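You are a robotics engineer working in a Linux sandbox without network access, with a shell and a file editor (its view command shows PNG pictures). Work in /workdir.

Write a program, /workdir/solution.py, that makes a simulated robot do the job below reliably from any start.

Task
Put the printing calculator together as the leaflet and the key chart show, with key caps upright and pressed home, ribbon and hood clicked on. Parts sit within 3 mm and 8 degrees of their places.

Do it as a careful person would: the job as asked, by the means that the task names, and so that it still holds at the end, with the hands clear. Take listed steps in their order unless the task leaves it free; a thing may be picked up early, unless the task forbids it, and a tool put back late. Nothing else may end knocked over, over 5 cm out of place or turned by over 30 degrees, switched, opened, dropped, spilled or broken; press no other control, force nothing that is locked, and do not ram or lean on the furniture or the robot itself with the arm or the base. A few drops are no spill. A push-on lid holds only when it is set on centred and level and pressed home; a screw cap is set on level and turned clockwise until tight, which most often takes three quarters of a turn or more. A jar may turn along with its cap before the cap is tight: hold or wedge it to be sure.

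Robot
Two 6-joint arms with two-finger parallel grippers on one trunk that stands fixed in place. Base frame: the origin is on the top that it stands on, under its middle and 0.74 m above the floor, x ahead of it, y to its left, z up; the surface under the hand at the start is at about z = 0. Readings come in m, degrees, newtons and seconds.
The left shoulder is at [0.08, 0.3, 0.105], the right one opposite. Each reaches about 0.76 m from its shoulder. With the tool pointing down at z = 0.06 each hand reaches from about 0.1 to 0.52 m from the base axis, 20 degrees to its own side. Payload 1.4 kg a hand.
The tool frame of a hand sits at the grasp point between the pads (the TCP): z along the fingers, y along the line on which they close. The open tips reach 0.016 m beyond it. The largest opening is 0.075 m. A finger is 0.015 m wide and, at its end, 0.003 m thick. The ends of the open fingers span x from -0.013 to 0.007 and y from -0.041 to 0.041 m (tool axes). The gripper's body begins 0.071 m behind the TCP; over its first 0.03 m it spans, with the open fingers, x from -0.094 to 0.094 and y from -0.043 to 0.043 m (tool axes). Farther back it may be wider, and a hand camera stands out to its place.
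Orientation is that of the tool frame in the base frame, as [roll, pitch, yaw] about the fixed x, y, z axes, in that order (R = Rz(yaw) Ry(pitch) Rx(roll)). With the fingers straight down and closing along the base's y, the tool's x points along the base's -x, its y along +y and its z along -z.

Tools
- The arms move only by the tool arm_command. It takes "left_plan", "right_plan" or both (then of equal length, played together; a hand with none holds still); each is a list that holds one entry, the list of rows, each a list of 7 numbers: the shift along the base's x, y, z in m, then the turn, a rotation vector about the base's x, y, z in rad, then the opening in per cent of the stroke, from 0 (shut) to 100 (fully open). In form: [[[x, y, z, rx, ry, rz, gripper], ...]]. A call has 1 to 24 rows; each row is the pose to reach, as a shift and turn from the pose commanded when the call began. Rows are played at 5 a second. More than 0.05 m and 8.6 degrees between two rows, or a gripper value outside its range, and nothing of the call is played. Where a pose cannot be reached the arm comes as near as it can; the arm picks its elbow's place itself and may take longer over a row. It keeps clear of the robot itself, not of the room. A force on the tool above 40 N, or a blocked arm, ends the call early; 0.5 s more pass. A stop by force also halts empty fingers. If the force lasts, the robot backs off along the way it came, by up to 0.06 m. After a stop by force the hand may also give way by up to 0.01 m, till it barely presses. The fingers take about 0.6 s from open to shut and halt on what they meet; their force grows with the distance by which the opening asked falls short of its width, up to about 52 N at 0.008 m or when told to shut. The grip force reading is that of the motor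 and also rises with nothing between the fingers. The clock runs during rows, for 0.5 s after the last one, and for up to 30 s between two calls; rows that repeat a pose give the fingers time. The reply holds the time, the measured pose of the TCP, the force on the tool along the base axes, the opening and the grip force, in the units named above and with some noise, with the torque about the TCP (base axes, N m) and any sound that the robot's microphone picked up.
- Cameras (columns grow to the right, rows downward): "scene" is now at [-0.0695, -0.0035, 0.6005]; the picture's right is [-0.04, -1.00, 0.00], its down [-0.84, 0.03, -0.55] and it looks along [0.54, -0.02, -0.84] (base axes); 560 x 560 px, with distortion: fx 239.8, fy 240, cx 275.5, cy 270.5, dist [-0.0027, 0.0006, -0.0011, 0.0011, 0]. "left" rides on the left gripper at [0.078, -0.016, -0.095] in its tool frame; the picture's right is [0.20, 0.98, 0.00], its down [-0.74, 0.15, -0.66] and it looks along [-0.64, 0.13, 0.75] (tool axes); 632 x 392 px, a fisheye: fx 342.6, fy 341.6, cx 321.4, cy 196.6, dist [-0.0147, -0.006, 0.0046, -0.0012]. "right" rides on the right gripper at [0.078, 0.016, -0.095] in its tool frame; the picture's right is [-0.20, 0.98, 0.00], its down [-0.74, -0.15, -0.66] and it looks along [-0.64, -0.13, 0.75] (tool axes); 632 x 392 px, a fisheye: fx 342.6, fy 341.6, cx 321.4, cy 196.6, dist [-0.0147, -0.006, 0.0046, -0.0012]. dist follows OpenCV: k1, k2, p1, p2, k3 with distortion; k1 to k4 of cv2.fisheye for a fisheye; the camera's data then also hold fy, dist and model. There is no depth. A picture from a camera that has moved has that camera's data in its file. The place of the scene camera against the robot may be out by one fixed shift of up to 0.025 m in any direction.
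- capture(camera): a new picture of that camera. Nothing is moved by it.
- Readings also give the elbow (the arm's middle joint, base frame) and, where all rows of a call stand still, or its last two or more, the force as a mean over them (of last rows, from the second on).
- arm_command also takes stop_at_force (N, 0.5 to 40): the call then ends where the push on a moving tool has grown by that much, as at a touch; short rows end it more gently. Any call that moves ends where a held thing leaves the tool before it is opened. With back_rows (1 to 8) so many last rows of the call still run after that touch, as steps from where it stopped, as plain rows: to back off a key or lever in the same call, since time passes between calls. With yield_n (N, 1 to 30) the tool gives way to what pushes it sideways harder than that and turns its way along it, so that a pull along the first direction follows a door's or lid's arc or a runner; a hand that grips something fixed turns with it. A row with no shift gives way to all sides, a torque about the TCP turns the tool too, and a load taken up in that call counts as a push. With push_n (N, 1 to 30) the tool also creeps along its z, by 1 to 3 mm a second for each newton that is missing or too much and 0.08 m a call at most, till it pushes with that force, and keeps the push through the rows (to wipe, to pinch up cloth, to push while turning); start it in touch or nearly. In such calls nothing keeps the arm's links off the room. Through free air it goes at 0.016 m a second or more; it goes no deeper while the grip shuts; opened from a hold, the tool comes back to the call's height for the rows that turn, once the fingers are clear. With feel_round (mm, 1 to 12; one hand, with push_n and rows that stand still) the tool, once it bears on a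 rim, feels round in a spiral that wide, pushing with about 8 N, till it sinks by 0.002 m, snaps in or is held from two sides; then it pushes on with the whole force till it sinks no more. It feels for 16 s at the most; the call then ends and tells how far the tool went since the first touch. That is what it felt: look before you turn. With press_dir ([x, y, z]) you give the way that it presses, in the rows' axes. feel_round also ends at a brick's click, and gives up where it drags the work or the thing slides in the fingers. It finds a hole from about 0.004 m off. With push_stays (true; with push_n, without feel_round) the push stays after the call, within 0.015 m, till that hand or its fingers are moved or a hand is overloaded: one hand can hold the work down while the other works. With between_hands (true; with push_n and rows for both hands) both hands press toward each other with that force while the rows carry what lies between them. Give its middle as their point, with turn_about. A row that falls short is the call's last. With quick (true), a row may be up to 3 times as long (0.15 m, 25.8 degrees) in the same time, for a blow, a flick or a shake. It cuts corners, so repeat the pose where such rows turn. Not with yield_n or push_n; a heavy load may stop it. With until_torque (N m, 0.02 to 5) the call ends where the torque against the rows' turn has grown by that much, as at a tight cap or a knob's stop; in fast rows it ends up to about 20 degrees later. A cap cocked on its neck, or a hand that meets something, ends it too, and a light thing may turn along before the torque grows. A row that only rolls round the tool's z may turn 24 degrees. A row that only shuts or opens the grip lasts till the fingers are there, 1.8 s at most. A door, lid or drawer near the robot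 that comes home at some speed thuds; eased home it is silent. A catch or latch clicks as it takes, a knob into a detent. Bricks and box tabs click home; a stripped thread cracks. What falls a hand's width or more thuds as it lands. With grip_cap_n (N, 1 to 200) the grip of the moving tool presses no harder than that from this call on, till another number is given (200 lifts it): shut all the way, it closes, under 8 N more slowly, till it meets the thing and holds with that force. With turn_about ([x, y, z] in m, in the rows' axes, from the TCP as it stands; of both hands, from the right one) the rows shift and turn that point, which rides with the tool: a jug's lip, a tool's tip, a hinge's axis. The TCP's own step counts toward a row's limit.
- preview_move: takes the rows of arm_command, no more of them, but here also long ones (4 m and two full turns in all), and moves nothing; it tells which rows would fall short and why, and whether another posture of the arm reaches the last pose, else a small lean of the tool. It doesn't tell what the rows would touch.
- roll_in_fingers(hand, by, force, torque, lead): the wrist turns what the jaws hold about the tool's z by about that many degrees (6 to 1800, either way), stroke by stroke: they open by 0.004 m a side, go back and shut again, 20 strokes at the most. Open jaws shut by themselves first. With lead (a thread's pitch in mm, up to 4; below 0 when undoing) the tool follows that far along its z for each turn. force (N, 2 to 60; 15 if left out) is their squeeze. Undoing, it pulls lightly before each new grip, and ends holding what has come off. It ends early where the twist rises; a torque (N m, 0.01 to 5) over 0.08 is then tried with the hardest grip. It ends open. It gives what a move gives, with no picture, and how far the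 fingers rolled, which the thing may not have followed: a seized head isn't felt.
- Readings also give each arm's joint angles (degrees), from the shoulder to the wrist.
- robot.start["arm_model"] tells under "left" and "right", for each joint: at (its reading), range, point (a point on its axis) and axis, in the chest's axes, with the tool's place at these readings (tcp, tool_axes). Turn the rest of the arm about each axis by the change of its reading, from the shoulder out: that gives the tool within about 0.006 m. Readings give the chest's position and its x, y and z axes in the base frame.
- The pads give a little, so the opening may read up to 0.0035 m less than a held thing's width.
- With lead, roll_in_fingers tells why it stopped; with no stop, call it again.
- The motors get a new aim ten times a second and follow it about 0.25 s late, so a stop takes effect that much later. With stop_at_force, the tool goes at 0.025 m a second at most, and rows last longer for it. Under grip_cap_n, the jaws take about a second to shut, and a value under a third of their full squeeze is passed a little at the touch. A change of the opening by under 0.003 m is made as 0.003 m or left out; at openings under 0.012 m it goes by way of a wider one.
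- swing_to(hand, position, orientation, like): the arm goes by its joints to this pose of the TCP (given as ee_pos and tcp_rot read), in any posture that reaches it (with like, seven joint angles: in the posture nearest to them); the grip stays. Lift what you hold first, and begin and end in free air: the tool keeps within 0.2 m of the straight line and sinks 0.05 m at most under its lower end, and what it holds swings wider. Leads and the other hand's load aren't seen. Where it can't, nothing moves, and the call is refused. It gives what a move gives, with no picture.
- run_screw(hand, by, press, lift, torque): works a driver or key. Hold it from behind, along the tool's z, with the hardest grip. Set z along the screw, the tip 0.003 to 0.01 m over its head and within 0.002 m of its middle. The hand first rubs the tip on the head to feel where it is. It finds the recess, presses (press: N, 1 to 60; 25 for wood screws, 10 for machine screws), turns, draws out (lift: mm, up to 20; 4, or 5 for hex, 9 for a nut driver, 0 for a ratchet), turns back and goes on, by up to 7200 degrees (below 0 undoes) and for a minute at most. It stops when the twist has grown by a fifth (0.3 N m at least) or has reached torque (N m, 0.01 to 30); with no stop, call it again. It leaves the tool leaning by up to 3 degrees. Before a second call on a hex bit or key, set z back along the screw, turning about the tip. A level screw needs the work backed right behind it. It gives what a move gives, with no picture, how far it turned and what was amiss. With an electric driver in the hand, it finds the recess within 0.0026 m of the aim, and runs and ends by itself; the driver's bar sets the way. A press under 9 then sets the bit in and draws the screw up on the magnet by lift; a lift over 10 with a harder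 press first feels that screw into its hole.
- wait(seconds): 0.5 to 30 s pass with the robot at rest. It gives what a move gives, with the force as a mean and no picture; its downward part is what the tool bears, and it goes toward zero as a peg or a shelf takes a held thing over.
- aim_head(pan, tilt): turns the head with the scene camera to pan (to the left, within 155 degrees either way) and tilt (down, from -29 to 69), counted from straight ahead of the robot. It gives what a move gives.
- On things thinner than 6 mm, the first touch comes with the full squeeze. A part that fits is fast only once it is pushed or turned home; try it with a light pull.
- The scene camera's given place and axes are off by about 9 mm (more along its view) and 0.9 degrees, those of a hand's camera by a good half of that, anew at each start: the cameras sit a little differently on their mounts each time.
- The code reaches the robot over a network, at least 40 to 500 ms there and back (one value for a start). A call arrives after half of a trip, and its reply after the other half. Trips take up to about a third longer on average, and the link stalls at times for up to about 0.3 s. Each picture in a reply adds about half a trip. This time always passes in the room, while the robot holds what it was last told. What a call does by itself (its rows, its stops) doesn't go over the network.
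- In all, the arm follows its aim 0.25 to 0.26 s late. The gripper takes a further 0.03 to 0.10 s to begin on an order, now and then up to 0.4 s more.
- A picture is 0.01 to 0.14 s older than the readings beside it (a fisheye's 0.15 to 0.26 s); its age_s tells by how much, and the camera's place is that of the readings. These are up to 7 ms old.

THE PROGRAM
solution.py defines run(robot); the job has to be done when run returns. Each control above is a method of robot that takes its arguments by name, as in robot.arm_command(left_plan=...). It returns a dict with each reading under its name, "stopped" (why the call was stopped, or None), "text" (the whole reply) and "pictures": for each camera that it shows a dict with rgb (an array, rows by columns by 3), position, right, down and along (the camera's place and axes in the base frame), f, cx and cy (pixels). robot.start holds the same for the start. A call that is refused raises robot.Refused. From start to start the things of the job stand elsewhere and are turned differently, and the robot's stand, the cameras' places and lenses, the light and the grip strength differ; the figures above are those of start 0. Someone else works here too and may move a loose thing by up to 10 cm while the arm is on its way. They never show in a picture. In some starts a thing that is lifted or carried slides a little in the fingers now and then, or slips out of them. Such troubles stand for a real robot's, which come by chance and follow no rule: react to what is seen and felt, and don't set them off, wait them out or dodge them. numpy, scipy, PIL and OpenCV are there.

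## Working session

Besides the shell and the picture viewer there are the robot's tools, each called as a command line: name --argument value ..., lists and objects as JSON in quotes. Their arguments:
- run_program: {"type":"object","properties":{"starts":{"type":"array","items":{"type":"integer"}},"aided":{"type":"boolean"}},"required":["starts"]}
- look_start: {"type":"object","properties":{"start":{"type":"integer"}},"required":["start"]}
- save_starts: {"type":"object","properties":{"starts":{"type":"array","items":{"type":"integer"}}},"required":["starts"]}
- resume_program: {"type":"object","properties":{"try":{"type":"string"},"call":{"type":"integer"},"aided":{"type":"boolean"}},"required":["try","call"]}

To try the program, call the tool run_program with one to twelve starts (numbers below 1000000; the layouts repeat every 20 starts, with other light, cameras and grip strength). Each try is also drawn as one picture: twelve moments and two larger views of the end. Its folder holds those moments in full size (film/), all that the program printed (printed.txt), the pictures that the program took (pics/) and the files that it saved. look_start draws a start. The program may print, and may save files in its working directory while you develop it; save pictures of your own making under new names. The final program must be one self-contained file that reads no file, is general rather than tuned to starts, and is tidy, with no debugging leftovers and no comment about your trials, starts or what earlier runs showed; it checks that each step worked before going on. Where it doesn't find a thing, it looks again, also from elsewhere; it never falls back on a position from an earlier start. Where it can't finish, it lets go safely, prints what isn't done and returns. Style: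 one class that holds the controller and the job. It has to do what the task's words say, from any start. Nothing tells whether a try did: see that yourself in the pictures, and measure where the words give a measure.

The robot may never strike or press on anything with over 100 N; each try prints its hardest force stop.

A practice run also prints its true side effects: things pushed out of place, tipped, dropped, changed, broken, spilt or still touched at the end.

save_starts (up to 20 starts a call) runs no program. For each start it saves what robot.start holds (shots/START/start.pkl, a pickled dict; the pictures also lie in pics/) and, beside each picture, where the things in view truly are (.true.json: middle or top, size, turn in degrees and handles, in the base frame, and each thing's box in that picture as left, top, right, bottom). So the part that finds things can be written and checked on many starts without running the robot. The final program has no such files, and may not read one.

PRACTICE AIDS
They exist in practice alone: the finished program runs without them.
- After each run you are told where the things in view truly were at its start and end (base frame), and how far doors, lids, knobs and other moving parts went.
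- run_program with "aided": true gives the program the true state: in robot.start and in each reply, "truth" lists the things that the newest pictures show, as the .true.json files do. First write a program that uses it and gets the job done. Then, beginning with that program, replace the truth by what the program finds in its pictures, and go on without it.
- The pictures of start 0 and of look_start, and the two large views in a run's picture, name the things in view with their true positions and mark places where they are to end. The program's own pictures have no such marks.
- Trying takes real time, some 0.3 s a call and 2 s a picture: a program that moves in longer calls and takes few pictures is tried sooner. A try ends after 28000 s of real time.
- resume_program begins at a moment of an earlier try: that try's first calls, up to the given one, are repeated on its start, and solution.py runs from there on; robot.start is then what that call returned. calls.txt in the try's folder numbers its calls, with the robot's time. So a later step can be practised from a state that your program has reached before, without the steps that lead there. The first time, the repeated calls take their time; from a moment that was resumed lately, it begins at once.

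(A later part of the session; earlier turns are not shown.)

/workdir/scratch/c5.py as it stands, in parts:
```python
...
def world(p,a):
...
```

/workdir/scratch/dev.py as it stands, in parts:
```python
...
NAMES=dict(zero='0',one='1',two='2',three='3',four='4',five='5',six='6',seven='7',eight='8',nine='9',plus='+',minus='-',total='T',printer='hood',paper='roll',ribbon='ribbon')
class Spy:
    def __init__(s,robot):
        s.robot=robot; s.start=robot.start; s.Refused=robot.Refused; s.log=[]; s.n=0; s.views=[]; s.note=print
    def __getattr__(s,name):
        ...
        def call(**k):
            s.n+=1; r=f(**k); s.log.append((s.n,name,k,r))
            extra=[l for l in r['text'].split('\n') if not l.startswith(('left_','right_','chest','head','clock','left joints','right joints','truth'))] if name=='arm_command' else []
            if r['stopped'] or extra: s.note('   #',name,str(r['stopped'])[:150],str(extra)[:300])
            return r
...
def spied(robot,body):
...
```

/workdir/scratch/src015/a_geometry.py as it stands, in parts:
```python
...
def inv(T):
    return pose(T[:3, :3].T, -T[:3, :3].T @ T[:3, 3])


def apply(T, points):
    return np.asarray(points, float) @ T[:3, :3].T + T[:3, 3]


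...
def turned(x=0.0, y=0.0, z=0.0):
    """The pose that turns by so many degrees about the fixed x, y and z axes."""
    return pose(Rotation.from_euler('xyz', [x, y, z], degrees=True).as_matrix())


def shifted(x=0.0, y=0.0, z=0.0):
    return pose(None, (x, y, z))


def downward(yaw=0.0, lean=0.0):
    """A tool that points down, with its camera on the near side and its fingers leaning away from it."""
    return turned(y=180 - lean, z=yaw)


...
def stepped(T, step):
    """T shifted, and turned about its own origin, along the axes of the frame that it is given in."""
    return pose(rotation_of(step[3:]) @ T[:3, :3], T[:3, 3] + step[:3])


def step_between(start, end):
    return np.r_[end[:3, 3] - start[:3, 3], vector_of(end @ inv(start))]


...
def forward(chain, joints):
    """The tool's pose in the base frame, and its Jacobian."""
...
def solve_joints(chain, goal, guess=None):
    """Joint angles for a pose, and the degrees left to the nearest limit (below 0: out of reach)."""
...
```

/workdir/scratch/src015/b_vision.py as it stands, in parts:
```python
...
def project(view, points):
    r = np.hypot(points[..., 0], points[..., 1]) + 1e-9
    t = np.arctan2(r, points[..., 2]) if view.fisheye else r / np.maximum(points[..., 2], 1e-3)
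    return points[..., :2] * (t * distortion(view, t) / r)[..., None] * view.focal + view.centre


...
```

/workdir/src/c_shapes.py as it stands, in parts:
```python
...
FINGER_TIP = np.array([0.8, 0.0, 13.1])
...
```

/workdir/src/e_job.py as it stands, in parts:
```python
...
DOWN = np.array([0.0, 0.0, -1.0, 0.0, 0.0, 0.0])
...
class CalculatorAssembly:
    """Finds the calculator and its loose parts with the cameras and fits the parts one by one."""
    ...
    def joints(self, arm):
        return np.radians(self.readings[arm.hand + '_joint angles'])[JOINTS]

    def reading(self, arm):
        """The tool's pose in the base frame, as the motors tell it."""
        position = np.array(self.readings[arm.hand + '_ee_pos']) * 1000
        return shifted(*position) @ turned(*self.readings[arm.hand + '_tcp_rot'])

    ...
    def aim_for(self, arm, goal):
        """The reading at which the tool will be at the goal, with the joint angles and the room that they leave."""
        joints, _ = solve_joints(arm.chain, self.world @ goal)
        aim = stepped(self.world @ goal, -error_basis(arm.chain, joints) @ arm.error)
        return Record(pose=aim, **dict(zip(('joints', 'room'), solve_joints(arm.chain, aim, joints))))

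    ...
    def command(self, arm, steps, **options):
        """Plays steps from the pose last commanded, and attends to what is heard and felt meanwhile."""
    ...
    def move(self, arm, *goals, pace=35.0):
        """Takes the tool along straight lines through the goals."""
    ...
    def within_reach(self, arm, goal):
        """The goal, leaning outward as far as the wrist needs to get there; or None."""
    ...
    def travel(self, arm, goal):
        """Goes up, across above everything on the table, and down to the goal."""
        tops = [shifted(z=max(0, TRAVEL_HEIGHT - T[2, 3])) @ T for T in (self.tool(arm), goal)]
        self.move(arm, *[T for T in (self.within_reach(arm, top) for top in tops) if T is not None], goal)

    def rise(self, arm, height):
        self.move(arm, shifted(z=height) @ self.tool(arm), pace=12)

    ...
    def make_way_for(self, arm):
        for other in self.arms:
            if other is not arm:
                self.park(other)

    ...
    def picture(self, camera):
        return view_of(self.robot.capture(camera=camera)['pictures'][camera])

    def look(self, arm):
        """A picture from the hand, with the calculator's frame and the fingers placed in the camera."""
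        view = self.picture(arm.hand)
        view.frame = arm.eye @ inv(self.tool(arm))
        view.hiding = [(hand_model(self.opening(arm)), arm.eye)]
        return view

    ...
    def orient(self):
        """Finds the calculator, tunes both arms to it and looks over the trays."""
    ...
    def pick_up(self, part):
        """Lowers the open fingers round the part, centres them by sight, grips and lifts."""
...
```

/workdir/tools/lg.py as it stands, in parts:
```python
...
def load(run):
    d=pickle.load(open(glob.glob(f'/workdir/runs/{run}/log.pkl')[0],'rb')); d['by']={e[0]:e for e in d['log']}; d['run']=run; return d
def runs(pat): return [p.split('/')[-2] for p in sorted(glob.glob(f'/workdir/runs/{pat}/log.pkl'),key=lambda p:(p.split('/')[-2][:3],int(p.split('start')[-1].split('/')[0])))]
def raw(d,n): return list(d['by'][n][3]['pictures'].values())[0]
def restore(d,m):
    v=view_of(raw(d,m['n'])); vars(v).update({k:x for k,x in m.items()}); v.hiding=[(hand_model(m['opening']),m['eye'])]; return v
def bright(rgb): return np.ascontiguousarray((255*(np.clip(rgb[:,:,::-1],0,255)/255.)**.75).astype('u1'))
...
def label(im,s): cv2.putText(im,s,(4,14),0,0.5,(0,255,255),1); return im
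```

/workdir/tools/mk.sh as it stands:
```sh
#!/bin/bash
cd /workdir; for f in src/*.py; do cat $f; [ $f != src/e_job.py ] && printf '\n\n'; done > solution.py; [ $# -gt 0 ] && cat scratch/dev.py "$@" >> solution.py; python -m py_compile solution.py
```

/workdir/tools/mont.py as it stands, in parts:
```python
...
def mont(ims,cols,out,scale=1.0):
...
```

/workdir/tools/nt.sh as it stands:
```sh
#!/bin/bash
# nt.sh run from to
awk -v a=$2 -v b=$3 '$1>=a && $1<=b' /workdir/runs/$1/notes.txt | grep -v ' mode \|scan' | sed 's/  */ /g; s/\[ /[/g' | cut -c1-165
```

```bash
cd /workdir && tools/nt.sh 017_start9 28 100 | cut -c1-150; echo; tools/nt.sh 017_start8 300 365 | cut -c1-150
```

```text
28 == plan ribbon ('right', array([0. , 30. , 0. , 19.53, 6. ])) [-11.64 -289.46 11.19] [0. 0. -0.4]
31 == plan ribbon ('right', array([0. , 30. , 0. , 19.53, 6. ])) [14.47 -294.95 12.24] [0. 0. -2.82]
38 picked q 0.48 0.77 [0.52 -0.07 -0.58] 54.9
40 off [3.42 0.63 29.04 -0.6 0.7 0.12] slid [0.1 0.03 -0.18 0.15] q 0.62 0.81 reg 0.61 273 F [0.5, 1.6, 0.9]
42 off [-2.46 -1.32 14.91 -0.07 1.29 -0.61] slid [-0.11 0.05 -0.25 1.42] q 0.55 0.80 reg 0.56 357 F [2.0, 1.5, 0.4]
44 off [-0.94 1.69 18.67 0.22 0.94 0.38] slid [-0.22 -0.07 -0.32 2.37] q 0.55 0.73 reg 0.52 316 F [0.3, 1.7, 1.0]
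46 off [0.32 0.16 2.1 0.58 -0.52 0.31] slid [-0.27 0.01 -0.24 2.15] q 0.56 0.76 reg 0.56 381 F [0.6, 1.5, 2.2]
48 pressed False
50 off [-0.21 2.19 7.05 0.39 0.31 -0.02] slid [-0.26 0.08 -0.27 2.83] q 0.61 0.81 reg 0.57 392 F [0.5, 1.3, 3.7]
50 felt [1.5 2.39 6.41]
52 off [-0.52 -1.53 6.36 -0.27 0.41 0.05] slid [-0.1 0.38 -0.07 -0.03] q 0.52 0.78 reg 0.56 374 F [0.2, 1.1, 3.9]
52 felt [-0.41 -1.53 6.32]
54 off [0.28 -0.95 6.41 -0.13 0.26 0.37] slid [0.04 -0.91 -0.13 0.2 ] q 0.51 0.82 reg 0.55 373 F [0.4, 1.8, 3.3]
54 felt [0.5 -0.99 6.33]
56 off [0.32 -0.07 6.28 0.15 -0.31 0.19] slid [0.05 -0.17 -0.02 -0.25] q 0.54 0.79 reg 0.53 363 F [-0.1, -0.1, 3.2]
56 felt [0.32 0.78 6.29]
58 off [-0.57 -0.09 6.27 -0.18 -0.11 -0.03] slid [-0.01 0.83 0.05 -0.12] q 0.55 0.84 reg 0.57 389 F [0.0, 0.0, 3.4]
58 felt [-0.68 -0.12 6.31]
60 off [0.6 1.59 6.31 0.21 -0.26 -0.15] slid [0.01 0.25 -0.01 0.06] q 0.57 0.78 reg 0.56 383 F [-0.3, 0.3, 3.6]
60 felt [0.6 1.61 6.32]
62 off [-1.24 -0.53 6.28 -0.1 0.04 0.11] slid [0.03 0.01 -0.02 -0.04] q 0.56 0.78 reg 0.55 377 F [0.4, 0.0, 3.6]
62 felt [-1.33 -0.63 6.32]
64 off [2.35 -2.15 6.39 -0.33 0.24 -0.38] slid [0. -0.12 -0.07 0.2 ] q 0.55 0.78 reg 0.52 343 F [0.5, 1.9, 3.7]
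64 felt [2.51 -2.12 6.32]
66 off [-2.61 2.45 6.32 0.37 -0.32 0.09] slid [0.04 0.18 0.01 -0.39] q 0.53 0.83 reg 0.56 388 F [-0.1, 1.0, 3.5]
66 felt [-2.62 2.1 6.33]
68 off [2.46 -0.11 0.82 -0.16 -0.11 0.13] slid [0.05 -0.46 -0.07 0.01] q 0.54 0.84 reg 0.58 402 F [0.6, 1.7, 3.3]
70 pressed False
72 off [-0.44 0.14 6.29 0.26 0.89 0.05] slid [-0.03 0.03 -0.05 0.73] q 0.50 0.85 reg 0.54 373 F [0.4, 0.8, 3.3]
72 felt [-0.49 -0.19 6.37]
72 !! set_on ribbon does not go onto its mount
78 put back
79 == plan ribbon ('right', array([0. , 30. , 0. , 18.98, 6. ])) [13.46 -296.41 11.76] [0. 0. 1.17]
86 picked q 0.55 0.78 [0.18 -0.43 -0.37] 54.9
88 off [2.38 4.2 25.02 -1.51 2.22 0.39] slid [-1.02 0.14 -0.73 1.25] q 0.72 0.78 reg 0.56 292 F [-0.4, -0.4, 0.0]
90 off [-1.86 -2.22 22.16 0.81 -2.92 0.72] slid [-0.75 0.17 -0.53 -1.09] q 0.55 0.83 reg 0.51 285 F [-0.1, 0.9, 0.1]
92 off [-0.4 -1.73 15.23 -0.28 2.23 -0.69] slid [-1.04 0.13 -0.77 1.61] q 0.57 0.77 reg 0.54 346 F [0.5, 0.9, 0.2]
94 off [0.02 0.01 1.66 0.38 -2.31 0.49] slid [-0.78 -0.13 -0.59 -0.91] q 0.43 0.80 reg 0.57 389 F [-1.5, -2.3, 1.8]
95 # arm_command None ['heard: snap']
95 pressed True
99 sits ribbon True [-0.13 0.05 0.6 0.24 1.92 0.65] q 0.62 0.77 reg 0.50 250
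100 == plan hood ('right', array([90. , 30. , 0. , 27.71, 5. ])) [71.17 -234.72 15.1 ] [0. 0. -0.11]

301 off [0.31 0.25 3.3 -0.01 -0.34 -0.32] slid [0.24 -0.25 0.07 2.13] q 0.87 0.87 reg 0.59 437 F [0.5, 0.9, 3.8]
303 pressed False
305 off [-0.61 0.72 3.38 -0.17 0.56 0.21] slid [0.23 -0.24 0.05 2.21] q 0.91 0.88 reg 0.62 458 F [0.8, 1.2, 3.3]
307 pressed False
309 off [0.28 -1.08 3.41 0.49 -0.39 -0.07] slid [0.17 -0.27 0.03 2.07] q 0.80 0.88 reg 0.60 448 F [0.6, 1.6, 4.9]
311 pressed False
313 off [0.11 0.41 3.51 -0.13 -0.51 0.15] slid [0.08 -0.25 -0.02 1.64] q 0.85 0.90 reg 0.61 452 F [1.0, 0.7, 3.9]
315 pressed False
317 off [0.8 0.44 3.41 -0.19 -0.05 -0.06] slid [0.15 -0.25 0.02 1.82] q 0.91 0.88 reg 0.64 473 F [0.7, 1.8, 4.5]
319 pressed False
321 off [-1.04 -0.51 3.38 -0.23 0.52 -0.1 ] slid [0.22 -0.28 0.06 2.13] q 0.91 0.88 reg 0.61 451 F [1.2, 1.9, 6.0]
323 pressed False
325 off [0.17 -0.44 3.47 0.29 -0.11 -0.13] slid [0.15 -0.26 0.03 1.98] q 0.81 0.89 reg 0.58 433 F [0.7, 1.1, 4.0]
327 pressed False
329 off [0.1 -0.62 3.54 -0.29 -0.12 0.18] slid [0.15 -0.29 0.02 2. ] q 0.87 0.88 reg 0.61 449 F [0.6, 1.1, 3.6]
331 pressed False
333 off [0.43 0.7 3.48 -0.11 -0.27 0.17] slid [0.17 -0.25 0.03 1.86] q 0.83 0.87 reg 0.60 451 F [0.4, 1.6, 3.8]
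335 pressed False
337 off [0.1 0.89 3.57 0.09 -0.15 0.23] slid [0.12 -0.25 0.01 1.69] q 0.87 0.87 reg 0.61 455 F [1.3, 1.3, 3.9]
339 pressed False
341 off [-0.96 -0.61 3.42 -0.03 0.52 -0.3 ] slid [0.21 -0.3 0.05 2.11] q 0.96 0.88 reg 0.59 438 F [1.3, 0.8, 3.6]
343 pressed False
343 !! set_on 2 does not go onto its mount
349 put back
350 == plan 2 ('right', array([0. , 20. , 0. , 24.26, 3.55])) [-93.66 -169.44 9.45] [0. 0. 94.61]
357 picked q 0.68 0.92 [-0.51 0.84 0.54] 16.1
359 off [1.62 -0.66 26.35 -0.16 1.08 0.41] slid [-0.36 -0.42 -0.38 1.1 ] q 0.96 0.89 reg 0.66 522 F [1.5, 1.0, 1.0]
361 off [0.59 0.79 14.39 -0.11 -0.74 -0.15] slid [-0.44 -0.42 -0.47 0.5 ] q 0.98 0.87 reg 0.62 482 F [0.3, -0.1, 0.5]
363 off [0.12 0.87 3.72 0.9 0.77 0.23] slid [-0.38 -0.34 -0.37 1.3 ] q 0.96 0.92 reg 0.60 449 F [-0.2, -0.4, 4.2]
363 felt [-3.12 1.37 5.89]
365 off [1.28 -0.31 0.67 -0.53 -0.64 -0.48] slid [-0.22 -0.01 -0.08 -0.63] q 0.94 0.88 reg 0.60 425 F [0.6, 1.2, 3.0]
```

```bash
cd /workdir && awk '$1>=86 && $1<=104' runs/017_start2/notes.txt | sed 's/  */ /g' | cut -c1-150; awk '$1>=150 && $1<=200' runs/017_start2/notes.txt | sed 's/  */ /g' | cut -c1-150 | head -24; awk '$1>=146 && $1<=160' runs/017_start14/notes.txt | sed 's/  */ /g' | cut -c1-150; python tools/sv.py 017_start2 94,96,157,159 017_start14 151,154
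```

```text
86 off [-3.08 -0.08 36.91 -1.41 0.45 -0.39] slid [-0.02 0.14 0.2 -0.05] q 0.92 0.92 reg 0.85 450 F [0.6, 1.6, -0.4]
88 off [-0. -0.91 42.22 0.23 0.14 -0.04] slid [-0.01 0.07 0.21 -0.17] q 0.92 0.92 reg 0.86 446 F [-0.6, -0.7, -2.0]
90 off [ 0.13 -1.74 36.8 3.03 -1. -0.83] slid [ 1.85 0.03 1.27 -2.02] q 0.42 0.42 reg 0.84 418 F [0.5, 0.6, 4.0]
92 off [ 1.15 0.69 37.24 -3.38 -0.39 1.33] slid [ 2.63 -0.05 1.95 1.86] q 0.40 0.40 reg 0.87 433 F [3.4, 1.9, 5.5]
94 off [-0.16 -0.94 36.33 5.42 -0.04 -1. ] slid [ 2.32 -0.36 1.48 -4.05] q 0.42 0.42 reg 0.85 429 F [-0.4, 0.4, 4.0]
96 !! watch roll is not to be seen between the fingers
96 !! set_on roll is not to be seen between the fingers
102 scan 8:0.88 2:0.86 roll:0.77 roll:0.58
102 put back
103 == plan roll ('right', array([90. , 0. , 24. , 17.04, 5.9 ])) [ -9.43 -185.38 29.21] [0. 0. 0.09]
153 picked q 0.68 0.92 [-2.05 1.22 -0.11] 16.2
155 off [ 3.4 -0.8 29.71 0.39 -2.02 -0.1 ] slid [-0.5 -0.44 -0.42 -2.24] q 1.00 0.76 reg 0.75 561 F [0.9, 0.6, 0.1]
157 off [ 0.05 0.91 14.36 -0.16 -0.88 0.08] slid [-0.45 -0.65 -0.39 -2.44] q 0.82 0.83 reg 0.77 606 F [0.7, 0.3, 0.8]
157 mode touch
159 off [ 2.08 -0.5 -1.26 0.04 -1.13 -0.19] slid [-0.49 -0.86 -0.42 -2.93] q 0.82 0.79 reg 0.73 585 F [0.6, 0.8, 3.0]
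160 # arm_command None ['heard: snap']
160 pressed True
164 sits 8 True [ 0.4 -0.26 -0.9 -0.48 -0.97 -2.72] q 0.89 0.86 reg 0.72 545
166 == plan 9 ('left', array([ 0. , 10. , 0. , 16.58, 3.97])) [ -1.75 288.46 10.08] [ 0. 0. -87.53]
168 scan -:0.95 4:0.88 0:0.88 5:0.85
170 scan +:0.94 9:0.89 1:0.90 T:0.91 4:0.87 5:0.83 3:0.83 -:0.76
170 == plan 9 None [-41.39 238.24 10.04] [ 0. 0. -89.71]
172 scan 4:0.93 -:0.93 0:0.89 T:0.90 9:0.90 3:0.84
172 == plan 9 None [-40.28 235.23 10.01] [ 0. 0. -88.73]
174 scan 9:0.91 +:0.94 1:0.91 4:0.89 -:0.91 T:0.86 5:0.83
174 == plan 9 None [-39.87 233.47 10.2 ] [ 0. 0. -90.03]
176 scan +:0.95 1:0.93 5:0.91 3:0.87
178 scan 0:0.91 4:0.86 -:0.87
180 scan +:0.95 3:0.91 1:0.90 5:0.91
182 scan -:0.90 4:0.84 1:0.86 9:0.82 5:0.78 T:0.59
182 == plan 9 None [-45.23 238.15 10.11] [ 0. 0. -90.66]
184 scan +:0.95 5:0.86 3:0.83
187 scan 6:0.89
189 scan 6:0.83 1:0.69
147 sits 9 True [ 1.36 0.36 -0.58 -0.54 0.89 -0.62] q 0.91 0.89 reg 0.58 298
149 == plan - ('right', array([ 0. , 30. , 0. , 22.45, 3.55])) [-52.53 316.74 8.84] [ 0. 0. 98.]
151 scan -:0.93 +:0.92 1:0.88 5:0.78
154 !! pick_up - does not lie between the fingers
157 scan 0:0.91 T:0.92 -:0.92 3:0.86 4:0.56
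158 == plan - ('left', array([-90. , 30. , 0. , 29.69, 3.55])) [-49.31 317.68 10.67] [ 0. 0. 98.3]
160 scan -:0.97 T:0.96 4:0.86 1:0.89 +:0.75 3:0.74 4:0.67
```

View /workdir/scratch/o.png

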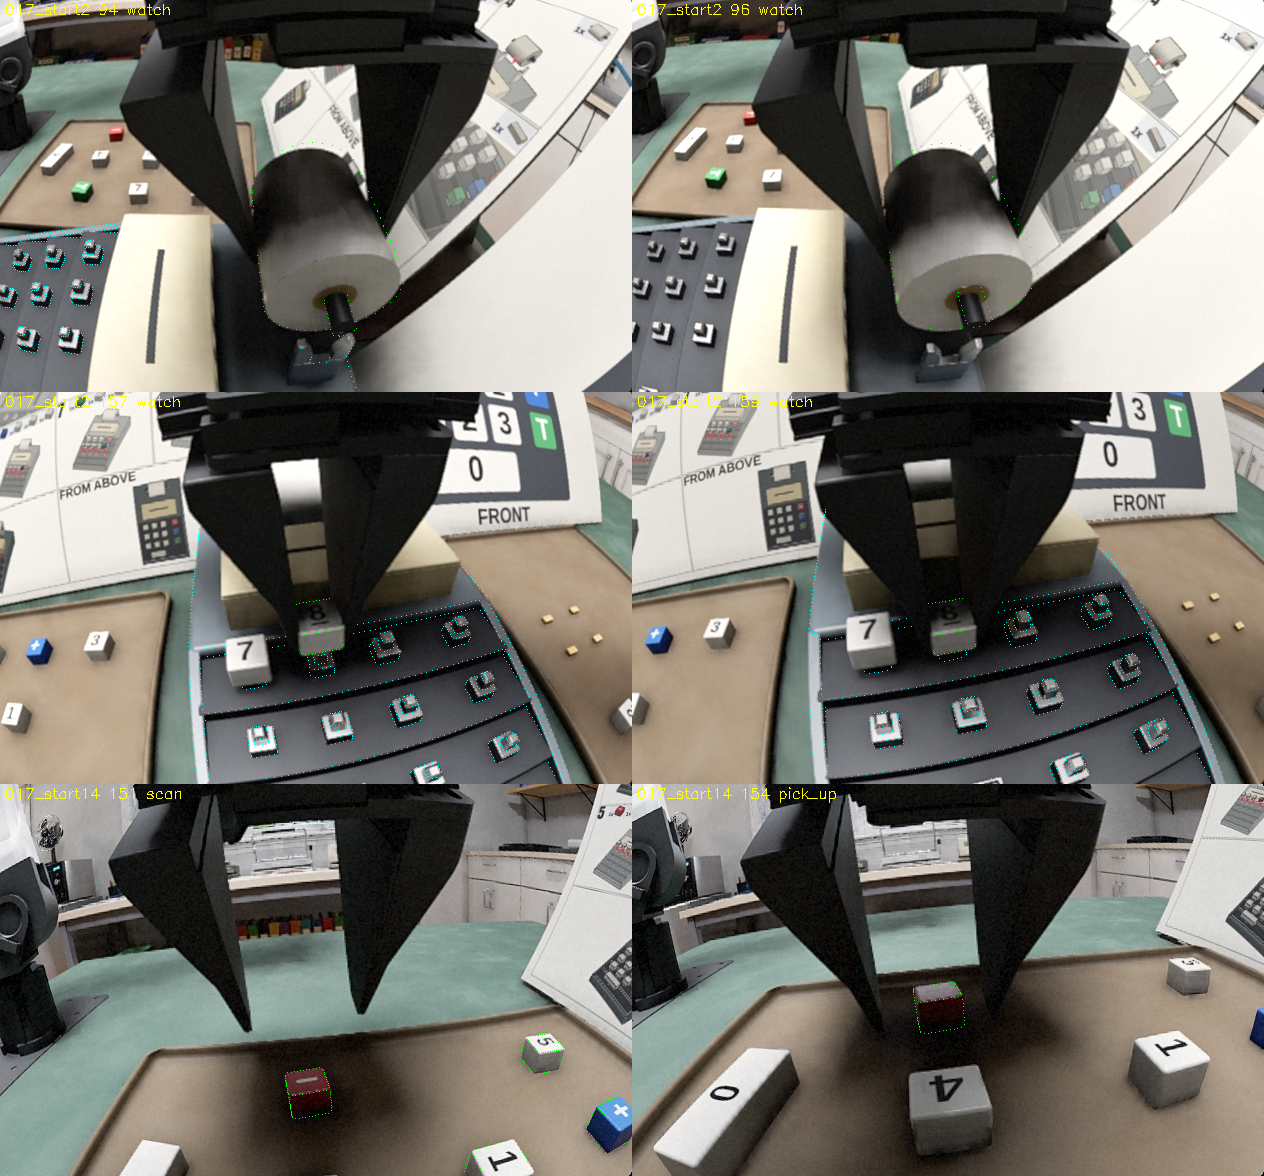

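```bash
cd /workdir && cat > scratch/p2.py <<'EOF'
def body(job):
    job.orient(); spy=job.spy; rec=[]; P={p.name:p for p in job.parts}; rng=np.random.default_rng(int(spy.start['left_ee_pos'][0]*1e5))
    def true_of(name):
        t0={x['name'].split()[0]:x for x in spy.start['truth']}; o=np.array(t0['ribbon']['centre'][:2])*1000+[10,285]
        for e in spy.log[::-1]:
            for t in e[3].get('truth',[]):
                if NAMES.get(t['name'].split()[0])==name and 'tray' not in t['name']: return np.r_[np.array(t['centre'][:2])*1000-o,np.mean(t['foot_top_z'])*1000],t.get('tilt'),t['yaw']
    for arm in job.arms:
        job.make_way_for(arm); arm.grip=0
        for x,y,z,yaw,lean in ((-60,105,0,0,0),(-60,105,0,0,30),(-10,105,0,-70,20),(90,0,50,0,30),(-150,40,0,0,15)):
            try:
                g=shifted(x,y*arm.side,z)@downward(yaw*arm.side,lean)@shifted(*-FINGER_TIP)
                if job.aim_for(arm,g).room<4: continue
                job.travel(arm,shifted(z=20)@g); job.move(arm,shifted(z=-3)@g,pace=4); R=[dict(job.readings)]
                for k in range(3): job.command(arm,[DOWN*5]+[DOWN*10]*5); R.append(dict(job.readings))
                job.command(arm,[-DOWN*s for s in (10,20,30,40,50)]); rec.append((arm.hand,R))
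            except Setback as e: print(e); job.rise(arm,40)
    pickle.dump(rec,open('stiff.pkl','wb'))
    drops=[]
    names=list(rng.permutation(list('789-456+123T0')))[:9]
    for k,name in enumerate(names):
        part=P[name]
        try:
            arm=job.pick_up(part); hold=arm.held
            if k%3==0: goal=shifted(*rng.uniform(-3,3,2),part.hover+rng.uniform(0,20))@part.seat@inv(hold.in_hand)
            elif k%3==1: goal=shifted(rng.uniform(-90,-10),arm.side*rng.uniform(0,70),130)@downward(0,10)
            else: goal=shifted(rng.uniform(-90,0),arm.side*rng.uniform(100,200),130)@downward(arm.side*-30,15)
            job.travel(arm,goal); arm.held=None; arm.grip=45; job.command(arm,[np.zeros(6)]*2+[np.r_[0,arm.side*5.,5,0,0,0]]*4)
            job.rise(arm,30); job.picture('scene'); at,tilt,yaw=true_of(name); part.fitted=False; ns=[]
            a=job.arms[0 if (job.world@shifted(*at))[1,3]>0 else 1]; job.make_way_for(a)
            for dx,z,vy,grip in ((-20,130,0,0),(-20,130,-70,0),(0,at[2]+50,0,41)):
                g=job.within_reach(a,shifted(at[0],at[1],z)@turned(z=vy*a.side)@shifted(dx)@downward())
                a.grip=grip; job.travel(a,g); job.look(a); ns.append(spy.n)
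            drops.append((name,ns,*true_of(name))); print(drops[-1])
        except Exception as e: print(name,repr(e))
    pickle.dump(drops,open('drops.pkl','wb'))
def run(robot): spied(robot,body)
EOF
tools/mk.sh scratch/p2.py
```

```text
(no output)
```

run_program --starts '[0,4,6,11]' --aided true

```text
start 0: the program ran to its end; ended at 497 s after 250 calls; force stops 1, the hardest at 41 N; side effects: tenkey zero is still touched; picture: runs/018_start0/film.png
truly, at the start (base frame, m): paper roll middle [0.34, -0.185, 0.028], turned -90.0 degrees; zero key cap middle [0.226, 0.244, 0.011], turned -98.0 degrees; one key cap middle [0.344, 0.244, 0.011], turned -91.0 degrees; two key cap middle [0.255, -0.17, 0.011], turned 6.0 degrees; three key cap middle [0.404, 0.184, 0.011], turned -94.0 degrees; four key cap middle [0.284, 0.244, 0.011], turned -177.0 degrees; five key cap middle [0.404, 0.304, 0.011], turned -97.0 degrees; six key cap middle [0.255, -0.29, 0.011], turned -90.0 degrees; seven key cap middle [0.344, 0.184, 0.011], turned 7.0 degrees; eight key cap middle [0.255, -0.23, 0.011], turned -93.0 degrees; nine key cap middle [0.344, 0.304, 0.011], turned -176.0 degrees; total key cap middle [0.284, 0.184, 0.011], turned -96.0 degrees; plus key cap middle [0.404, 0.244, 0.011], turned -89.0 degrees; minus key cap middle [0.284, 0.304, 0.011], turned 8.0 degrees; ribbon cassette middle [0.34, -0.285, 0.012], turned -90.0 degrees; printer hood middle [0.423, -0.23, 0.016], turned -90.0 degrees
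truly, at the end (base frame, m): paper roll middle [0.34, -0.185, 0.028], turned -90.0 degrees; zero key cap middle [0.305, 0.148, 0.199], turned -92.0 degrees; one key cap middle [0.311, 0.195, 0.013], turned 41.0 degrees; two key cap middle [0.255, -0.17, 0.011], turned 6.0 degrees; three key cap middle [0.447, 0.122, 0.009], turned 13.0 degrees; four key cap middle [0.318, 0.05, 0.051], turned -98.0 degrees; five key cap middle [0.204, 0.106, 0.007], turned -77.0 degrees; six key cap middle [-0.056, -0.529, 0.007], turned 107.0 degrees; seven key cap middle [0.344, 0.185, 0.011], turned 8.0 degrees; eight key cap middle [0.255, -0.23, 0.011], turned -93.0 degrees; nine key cap middle [0.349, -0.04, 0.057], turned 54.0 degrees; total key cap middle [0.284, 0.184, 0.011], turned -96.0 degrees; plus key cap middle [0.307, 0.007, 0.049], turned 79.0 degrees; minus key cap middle [0.331, -0.033, 0.051], turned 30.0 degrees; ribbon cassette middle [0.34, -0.285, 0.012], turned -90.0 degrees; printer hood middle [0.423, -0.23, 0.016], turned -90.0 degrees
 array([ 97. , 122. ,   8.5]), 90, 13.0)
   # arm_command None ['stops so far: 1, the hardest at 41 N']
   # arm_command None ['stops so far: 1, the hardest at 41 N']
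   # arm_command None ['stops so far: 1, the hardest at 41 N']
   # arm_command None ['stops so far: 1, the hardest at 41 N']
   # arm_command None ['stops so far: 1, the hardest at 41 N']
   # arm_command None ['stops so far: 1, the hardest at 41 N']
   # arm_command None ['stops so far: 1, the hardest at 41 N']
   # arm_command None ['stops so far: 1, the hardest at 41 N']
   # arm_command None ['stops so far: 1, the hardest at 41 N']
   # arm_command None ['stops so far: 1, the hardest at 41 N']
   # arm_command None ['stops so far: 1, the hardest at 41 N']
   # arm_command None ['stops so far: 1, the hardest at 41 N']
(np.str_('9'), [209, 211, 213], array([ -1., -40.,  57.]), 113, 54.0)
   # arm_command None ['stops so far: 1, the hardest at 41 N']
   # arm_command None ['stops so far: 1, the hardest at 41 N']
   # arm_command None ['stops so far: 1, the hardest at 41 N']
   # arm_command None ['stops so far: 1, the hardest at 41 N']
   # arm_command None ['stops so far: 1, the hardest at 41 N']
   # arm_command None ['stops so far: 1, the hardest at 41 N']
   # arm_command None ['stops so far: 1, the hardest at 41 N']
   # arm_command None ['stops so far: 1, the hardest at 41 N']
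   # arm_command None ['stops so far: 1, the hardest at 41 N']
   # arm_command None ['stops so far: 1, the hardest at 41 N']
   # arm_command None ['stops so far: 1, the hardest at 41 N']
   # arm_command None ['stops so far: 1, the hardest at 41 N']
(np.str_('+'), [228, 230, 232], array([-43. ,   7. ,  48.5]), 131, 79.0)
   # arm_command None ['stops so far: 1, the hardest at 41 N']
   # arm_command None ['stops so far: 1, the hardest at 41 N']
   # arm_command None ['stops so far: 1, the hardest at 41 N']
   # arm_command None ['stops so far: 1, the hardest at 41 N']
   # arm_command None ['stops so far: 1, the hardest at 41 N']
   # arm_command None ['stops so far: 1, the hardest at 41 N']
   # arm_command None ['stops so far: 1, the hardest at 41 N']
   # arm_command None ['stops so far: 1, the hardest at 41 N']
   # arm_command None ['stops so far: 1, the hardest at 41 N']
   # arm_command None ['stops so far: 1, the hardest at 41 N']
   # arm_command None ['stops so far: 1, the hardest at 41 N']
(np.str_('0'), [246, 248, 250], array([-45., 148., 199.]), 15, -92.0)
calls 250 pictures 51 cpu 98 clock 496.5

start 4: the program ran to its end; ended at 610 s after 269 calls; force stops 0; side effects: none; picture: runs/018_start4/film.png
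truly, at the start (base frame, m): paper roll middle [0.34, -0.185, 0.028], turned -90.0 degrees; zero key cap middle [0.235, 0.236, 0.011], turned -95.0 degrees; one key cap middle [0.352, 0.241, 0.011], turned -88.0 degrees; two key cap middle [0.255, -0.17, 0.011], turned 6.0 degrees; three key cap middle [0.415, 0.184, 0.011], turned -91.0 degrees; four key cap middle [0.293, 0.238, 0.011], turned -174.0 degrees; five key cap middle [0.409, 0.304, 0.011], turned -94.0 degrees; six key cap middle [0.255, -0.29, 0.011], turned -90.0 degrees; seven key cap middle [0.355, 0.181, 0.011], turned 10.0 degrees; eight key cap middle [0.255, -0.23, 0.011], turned -93.0 degrees; nine key cap middle [0.35, 0.301, 0.011], turned -173.0 degrees; total key cap middle [0.295, 0.178, 0.011], turned -93.0 degrees; plus key cap middle [0.412, 0.244, 0.011], turned -86.0 degrees; minus key cap middle [0.29, 0.298, 0.011], turned 11.0 degrees; ribbon cassette middle [0.34, -0.285, 0.012], turned -90.0 degrees; printer hood middle [0.423, -0.23, 0.016], turned -90.0 degrees
truly, at the end (base frame, m): paper roll middle [0.34, -0.185, 0.028], turned -90.0 degrees; zero key cap middle [0.234, 0.234, 0.011], turned -95.0 degrees; one key cap middle [0.353, 0.241, 0.011], turned -88.0 degrees; two key cap middle [0.281, -0.206, 0.013], turned 55.0 degrees; three key cap middle [0.266, 0.007, 0.041], turned 86.0 degrees; four key cap middle [0.293, 0.238, 0.011], turned -174.0 degrees; five key cap middle [0.203, 0.089, 0.007], turned -92.0 degrees; six key cap middle [0.265, -0.162, 0.011], turned -61.0 degrees; seven key cap middle [0.355, 0.181, 0.011], turned 10.0 degrees; eight key cap middle [0.346, 0.008, 0.056], turned -122.0 degrees; nine key cap middle [0.31, 0.11, 0.007], turned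 40.0 degrees; total key cap middle [0.246, 0.271, 0.013], turned -134.0 degrees; plus key cap middle [0.317, -0.063, 0.049], turned -114.0 degrees; minus key cap middle [0.289, 0.014, 0.045], turned 174.0 degrees; ribbon cassette middle [0.34, -0.285, 0.012], turned -90.0 degrees; printer hood middle [0.423, -0.23, 0.016], turned -90.0 degrees
(np.str_('3'), [104, 106, 108], array([-84. ,   7. ,  40.5]), 90, 86.0)
(np.str_('5'), [122, 124, 126], array([-147. ,   89. ,    6.5]), 0, -92.0)
   # arm_command None ['heard: thud']
(np.str_('T'), [140, 142, 144], array([-104. ,  271. ,   12.5]), 90, -134.0)
(np.str_('8'), [163, 165, 167], array([-4.,  8., 56.]), 70, -122.0)
(np.str_('-'), [181, 183, 185], array([-61.,  14.,  45.]), 176, 174.0)
   # arm_command None ['heard: thud']
(np.str_('2'), [205, 207, 209], array([ -69. , -207. ,   12.5]), 90, -10.0)
(np.str_('+'), [225, 227, 229], array([-33. , -63. ,  48.5]), 155, -114.0)
(np.str_('9'), [246, 248, 250], array([-40. , 110. ,   6.5]), 180, 40.0)
   # arm_command None ['heard: thud']
(np.str_('6'), [265, 267, 269], array([ -85. , -162. ,   10.5]), 0, -61.0)
calls 269 pictures 59 cpu 101 clock 608.9

start 6: the program ran to its end; ended at 542 s after 241 calls; force stops 1, the hardest at 46 N; side effects: tenkey four on the floor; tenkey zero is still touched; picture: runs/018_start6/film.png
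truly, at the start (base frame, m): paper roll middle [0.34, -0.135, 0.028], turned -90.0 degrees; zero key cap middle [0.23, 0.314, 0.011], turned -98.0 degrees; one key cap middle [0.348, 0.315, 0.011], turned -91.0 degrees; two key cap middle [0.255, -0.12, 0.011], turned 6.0 degrees; three key cap middle [0.408, 0.255, 0.011], turned -94.0 degrees; four key cap middle [0.288, 0.314, 0.011], turned -177.0 degrees; five key cap middle [0.408, 0.375, 0.011], turned -97.0 degrees; six key cap middle [0.255, -0.24, 0.011], turned -90.0 degrees; seven key cap middle [0.348, 0.255, 0.011], turned 7.0 degrees; eight key cap middle [0.255, -0.18, 0.011], turned -93.0 degrees; nine key cap middle [0.348, 0.375, 0.011], turned -176.0 degrees; total key cap middle [0.288, 0.254, 0.011], turned -96.0 degrees; plus key cap middle [0.408, 0.315, 0.011], turned -89.0 degrees; minus key cap middle [0.288, 0.374, 0.011], turned 8.0 degrees; ribbon cassette middle [0.34, -0.235, 0.012], turned -90.0 degrees; printer hood middle [0.423, -0.18, 0.016], turned -90.0 degrees
truly, at the end (base frame, m): paper roll middle [0.34, -0.135, 0.028], turned -90.0 degrees; zero key cap middle [0.247, 0.417, 0.133], turned -89.0 degrees; one key cap middle [0.357, 0.152, 0.009], turned 45.0 degrees; two key cap middle [0.255, -0.12, 0.011], turned 6.0 degrees; three key cap middle [0.408, 0.255, 0.011], turned -94.0 degrees; five key cap middle [0.31, 0.057, 0.049], turned -165.0 degrees; six key cap middle [0.385, -0.043, 0.009], turned -138.0 degrees; seven key cap middle [0.348, 0.254, 0.011], turned 7.0 degrees; eight key cap middle [0.3, 0.018, 0.045], turned -43.0 degrees; nine key cap middle [0.307, 0.102, 0.052], turned -91.0 degrees; total key cap middle [0.288, 0.254, 0.011], turned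 -96.0 degrees; plus key cap middle [0.408, 0.315, 0.011], turned -89.0 degrees; minus key cap middle [0.284, 0.03, 0.044], turned -180.0 degrees; ribbon cassette middle [0.34, -0.235, 0.012], turned -90.0 degrees; printer hood middle [0.423, -0.18, 0.016], turned -90.0 degrees; printing calculator middle [0.35, 0.05, 0.045], turned -90.0 degrees
so far: 1, the hardest at 46 N']
   # arm_command None ['stops so far: 1, the hardest at 46 N']
   # arm_command None ['stops so far: 1, the hardest at 46 N']
   # arm_command None ['stops so far: 1, the hardest at 46 N']
   # arm_command None ['stops so far: 1, the hardest at 46 N']
   # arm_command None ['stops so far: 1, the hardest at 46 N']
   # arm_command None ['stops so far: 1, the hardest at 46 N']
(np.str_('0'), [192, 194, 196], array([-70. , 167. , 191.5]), 16, -92.0)
   # arm_command None ['stops so far: 1, the hardest at 46 N']
   # arm_command None ['stops so far: 1, the hardest at 46 N']
   # arm_command None ['stops so far: 1, the hardest at 46 N']
+ Setback('+ does not lie between the fingers')
   # arm_command None ['stops so far: 1, the hardest at 46 N']
   # arm_command None ['stops so far: 1, the hardest at 46 N']
   # arm_command None ['stops so far: 1, the hardest at 46 N']
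   # arm_command None ['stops so far: 1, the hardest at 46 N']
   # arm_command None ['stops so far: 1, the hardest at 46 N']
   # arm_command None ['stops so far: 1, the hardest at 46 N']
   # arm_command None ['stops so far: 1, the hardest at 46 N']
   # arm_command None ['stops so far: 1, the hardest at 46 N']
   # arm_command None ['stops so far: 1, the hardest at 46 N']
   # arm_command None ['stops so far: 1, the hardest at 46 N']
   # arm_command None ['stops so far: 1, the hardest at 46 N']
   # arm_command None ['stops so far: 1, the hardest at 46 N']
   # arm_command None ['stops so far: 1, the hardest at 46 N']
(np.str_('8'), [218, 220, 222], array([-50. , -32. ,  44.5]), 180, -43.0)
   # arm_command None ['stops so far: 1, the hardest at 46 N']
   # arm_command None ['stops so far: 1, the hardest at 46 N']
   # arm_command None ['stops so far: 1, the hardest at 46 N']
   # arm_command None ['stops so far: 1, the hardest at 46 N']
   # arm_command None ['stops so far: 1, the hardest at 46 N']
   # arm_command None ['stops so far: 1, the hardest at 46 N']
   # arm_command None ['stops so far: 1, the hardest at 46 N']
   # arm_command None ['heard: thud', 'stops so far: 1, the hardest at 46 N']
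   # arm_command None ['stops so far: 1, the hardest at 46 N']
   # arm_command None ['stops so far: 1, the hardest at 46 N']
   # arm_command None ['stops so far: 1, the hardest at 46 N']
   # arm_command None ['stops so far: 1, the hardest at 46 N']
(np.str_('6'), [237, 239, 241], array([ 35. , -93. ,   8.5]), 90, -138.0)
calls 241 pictures 51 cpu 87 clock 541.0

start 11: the program ran to its end; ended at 528 s after 251 calls; force stops 1, the hardest at 42 N; side effects: none; picture: runs/018_start11/film.png
truly, at the start (base frame, m): paper roll middle [0.34, -0.185, 0.028], turned -90.0 degrees; zero key cap middle [0.236, 0.229, 0.011], turned -97.0 degrees; one key cap middle [0.354, 0.232, 0.011], turned -90.0 degrees; two key cap middle [0.255, -0.17, 0.011], turned 6.0 degrees; three key cap middle [0.415, 0.173, 0.011], turned -93.0 degrees; four key cap middle [0.294, 0.231, 0.011], turned -176.0 degrees; five key cap middle [0.412, 0.293, 0.011], turned -96.0 degrees; six key cap middle [0.255, -0.29, 0.011], turned -90.0 degrees; seven key cap middle [0.355, 0.172, 0.011], turned 8.0 degrees; eight key cap middle [0.255, -0.23, 0.011], turned -93.0 degrees; nine key cap middle [0.352, 0.292, 0.011], turned -175.0 degrees; total key cap middle [0.295, 0.171, 0.011], turned -95.0 degrees; plus key cap middle [0.414, 0.233, 0.011], turned -88.0 degrees; minus key cap middle [0.292, 0.291, 0.011], turned 9.0 degrees; ribbon cassette middle [0.34, -0.285, 0.012], turned -90.0 degrees; printer hood middle [0.423, -0.23, 0.016], turned -90.0 degrees
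truly, at the end (base frame, m): paper roll middle [0.34, -0.186, 0.028], turned -90.0 degrees; zero key cap middle [0.236, 0.229, 0.011], turned -97.0 degrees; one key cap middle [0.319, 0.104, 0.007], turned 143.0 degrees; two key cap middle [0.278, 0.019, 0.049], turned -92.0 degrees; three key cap middle [0.126, -0.048, 0.007], turned 123.0 degrees; four key cap middle [0.291, 0.142, 0.011], turned 130.0 degrees; five key cap middle [0.387, 0.16, 0.011], turned 55.0 degrees; six key cap middle [0.307, -0.022, 0.047], turned -127.0 degrees; seven key cap middle [0.355, 0.172, 0.011], turned 8.0 degrees; eight key cap middle [0.307, -0.036, 0.047], turned 28.0 degrees; nine key cap middle [0.339, 0.037, 0.053], turned 177.0 degrees; total key cap middle [0.295, 0.171, 0.011], turned -94.0 degrees; minus key cap middle [0.336, -0.028, 0.053], turned -76.0 degrees; ribbon cassette middle [0.34, -0.286, 0.012], turned -90.0 degrees; printer hood middle [0.423, -0.231, 0.016], turned -90.0 degrees; key tray middle [0.334, 0.231, 0.006], turned -89.0 degrees
10.5]), 180, 55.0)
   # arm_command None ['stops so far: 1, the hardest at 42 N']
   # arm_command None ['stops so far: 1, the hardest at 42 N']
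   # arm_command None ['stops so far: 1, the hardest at 42 N']
   # arm_command None ['stops so far: 1, the hardest at 42 N']
   # arm_command None ['stops so far: 1, the hardest at 42 N']
   # arm_command None ['stops so far: 1, the hardest at 42 N']
   # arm_command None ['stops so far: 1, the hardest at 42 N']
   # arm_command None ['stops so far: 1, the hardest at 42 N']
   # arm_command None ['stops so far: 1, the hardest at 42 N']
   # arm_command None ['stops so far: 1, the hardest at 42 N']
   # arm_command None ['stops so far: 1, the hardest at 42 N']
   # arm_command None ['stops so far: 1, the hardest at 42 N']
(np.str_('-'), [210, 212, 214], array([-15. , -28. ,  52.5]), 90, -169.0)
   # arm_command None ['stops so far: 1, the hardest at 42 N']
   # arm_command None ['stops so far: 1, the hardest at 42 N']
   # arm_command None ['stops so far: 1, the hardest at 42 N']
   # arm_command None ['stops so far: 1, the hardest at 42 N']
   # arm_command None ['stops so far: 1, the hardest at 42 N']
   # arm_command None ['stops so far: 1, the hardest at 42 N']
   # arm_command None ['stops so far: 1, the hardest at 42 N']
   # arm_command None ['stops so far: 1, the hardest at 42 N']
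   # arm_command None ['stops so far: 1, the hardest at 42 N']
   # arm_command None ['stops so far: 1, the hardest at 42 N']
   # arm_command None ['stops so far: 1, the hardest at 42 N']
(np.str_('8'), [228, 230, 232], array([-43. , -36. ,  46.5]), 90, 28.0)
   # arm_command None ['stops so far: 1, the hardest at 42 N']
   # arm_command None ['stops so far: 1, the hardest at 42 N']
   # arm_command None ['stops so far: 1, the hardest at 42 N']
   # arm_command None ['stops so far: 1, the hardest at 42 N']
   # arm_command None ['stops so far: 1, the hardest at 42 N']
   # arm_command None ['stops so far: 1, the hardest at 42 N']
   # arm_command None ['stops so far: 1, the hardest at 42 N']
   # arm_command None ['heard: thud', 'stops so far: 1, the hardest at 42 N']
   # arm_command None ['stops so far: 1, the hardest at 42 N']
   # arm_command None ['stops so far: 1, the hardest at 42 N']
   # arm_command None ['stops so far: 1, the hardest at 42 N']
   # arm_command None ['stops so far: 1, the hardest at 42 N']
(np.str_('4'), [247, 249, 251], array([-59. , 142. ,  10.5]), 180, 130.0)
calls 251 pictures 52 cpu 85 clock 527.8
```

```bash
cd /workdir && sed -i "s/'right joints','truth'))/'right joints','truth','stops so far'))/; s/s.note=print/s.note=lambda *a:0/" scratch/dev.py && cat > scratch/h3.py <<'EOF'
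import sys; sys.path.insert(0,'/workdir/tools')
from lg import *
for run in runs('018*'):
    d=load(run); job=CalculatorAssembly(Record(start=d['start'])); X=[];Y=[]
    for hand,R in pickle.load(open(f'runs/{run}/stiff.pkl','rb')):
        arm=job.arms[hand=='right']; out=[]
        for k,r in enumerate(R):
            job.readings=r; q=job.joints(arm); T=job.reading(arm); W=np.r_[r[hand+'_ft_force'],np.array(r[hand+'_torque'])*1000]
            J=forward(arm.chain,q)[1]; tau=J.T@W/1000
            if k==0: T0=forward(arm.chain,q)[0]; q0=q; W0=W; Tr=T
            qc=solve_joints(arm.chain,stepped(T0,DOWN*10*k),q0)[0]
            if k==1: b=(qc-q,tau)
            if k>1: X.append(qc-q-b[0]); Y.append(tau-b[1])
            out.append(W[2])
        if run.endswith('4'): print(hand,np.degrees(q0).round(),'Fz',np.array(out),'F',W[:3],'moved',step_between(Tr,T)*K)
    X,Y=np.array(X),np.array(Y); k=-(X*Y).sum(0)/(X*X).sum(0); print(run,'K',k,'res',np.sqrt(((Y+k*X)**2).mean(0)/(Y**2).mean(0)))
EOF
python scratch/h3.py; grep -h "stopped\|force" runs/018_start0/printed.txt | head -3 | cut -c1-200
cat > scratch/h4.py <<'EOF'
import sys; sys.path.insert(0,'/workdir/tools')
from lg import *
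def drops():
    for run in runs('018*'):
        d=load(run)
        for name,ns,at,tilt,yaw in pickle.load(open(f'runs/{run}/drops.pkl','rb')):
            if 0<at[2]<100: yield d,str(name),[[m for m in d['views'] if m['n']==n][0] for n in ns],at,tilt,yaw
if __name__=='__main__':
    ims=[]
    for d,name,ms,at,tilt,yaw in drops():
        for m in (ms[0],ms[2]):
            v=restore(d,m); c=project(v,apply(v.frame,at)); 
            im=cv2.getRectSubPix(bright(raw(d,m['n'])['rgb']),(80,80),tuple(map(float,c)))[::-1,::-1]
            ims.append(label(cv2.resize(im,(140,140),interpolation=cv2.INTER_CUBIC),f'{name} {tilt}'))
    mont(ims,10,'scratch/o.png')
EOF
python scratch/h4.py
```

```text
018_start0 K [81.03 76.21 69.13 10.14  7.65 11.85] res [0.72 0.19 0.28 0.54 0.96 0.76]
left [ 36.  20. 107.  54.  91.  35.] Fz [ 3.2  9.4 14.6 21.4] F [ 1.4  1.5 21.4] moved [-0.3  -0.5  -1.2  -0.9   0.02  0.  ]
left [ 48.  -1. 132.  28. 112.  42.] Fz [ 9.4 16.7 24.1 33.3] F [-12.5   4.9  33.3] moved [-0.7   0.5  -4.    0.56 -1.22 -0.84]
left [ 33.  12. 115.  36.  79. -36.] Fz [ 6.  13.5 18.3 24.8] F [-5.5  3.5 24.8] moved [-0.5  -0.8  -1.6  -0.54 -0.59  0.23]
left [ 43.  34.  74.  48. 110.  37.] Fz [ 3.1  6.   8.6 11.7] F [-2.5  0.6 11.7] moved [ 3.6  -2.2  -1.8  -0.81 -2.59  0.23]
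left [ 62.   8. 120.  46. 103.  60.] Fz [ 7.1 14.2 21.5 27.4] F [-1.   4.4 27.4] moved [-1.    0.1  -3.6  -0.39 -0.29 -0.6 ]
right [ 34.  20. 107.  55.  88.  35.] Fz [ 5.5 11.  16.5 22.3] F [ 1.5 -0.9 22.3] moved [-0.6   0.5  -1.2   0.8  -0.21  0.06]
right [ 46.   0. 131.  29. 110.  43.] Fz [10.3 16.2 25.3 33.1] F [-12.1  -5.2  33.1] moved [-1.   -1.   -4.1  -0.26 -0.8   0.66]
right [ 32.  13. 115.  37.  77. -36.] Fz [ 6.2 12.6 18.  25.3] F [-4.  -4.2 25.3] moved [ 0.2  -0.4  -1.2   0.54 -0.82 -0.2 ]
right [ 41.  35.  74.  51. 107.  38.] Fz [ 4.4  5.9 10.6 10.8] F [-2.6 -2.8 10.8] moved [ 2.8   0.5  -2.    1.03 -2.91 -0.12]
right [ 60.   9. 119.  47. 101.  60.] Fz [ 7.1 13.8 19.8 26.7] F [-1.7 -4.2 26.7] moved [-0.4   0.   -2.    0.49 -0.3   0.6 ]
018_start4 K [65.   75.23 66.18 11.96  4.28 15.56] res [0.82 0.17 0.21 0.4  0.98 0.73]
018_start6 K [60.75 75.63 68.3  11.45  9.97 13.56] res [0.65 0.21 0.22 0.49 0.61 0.63]
018_start11 K [112.42  72.91  61.06  15.34   0.09  11.76] res [0.85 0.2  0.31 0.3  1.   0.64]
   # arm_command stopped in row 4 (right hand): the force on the tool passed its limit at 41 N (the readings are from after the stop); the commanded pose is now the me ['stops so far: 1, the hardest a
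stopped in row 4 (right hand): the force on the tool passed its limit at 41 N (the readings are from after the stop); the commanded pose is now the measured one
```

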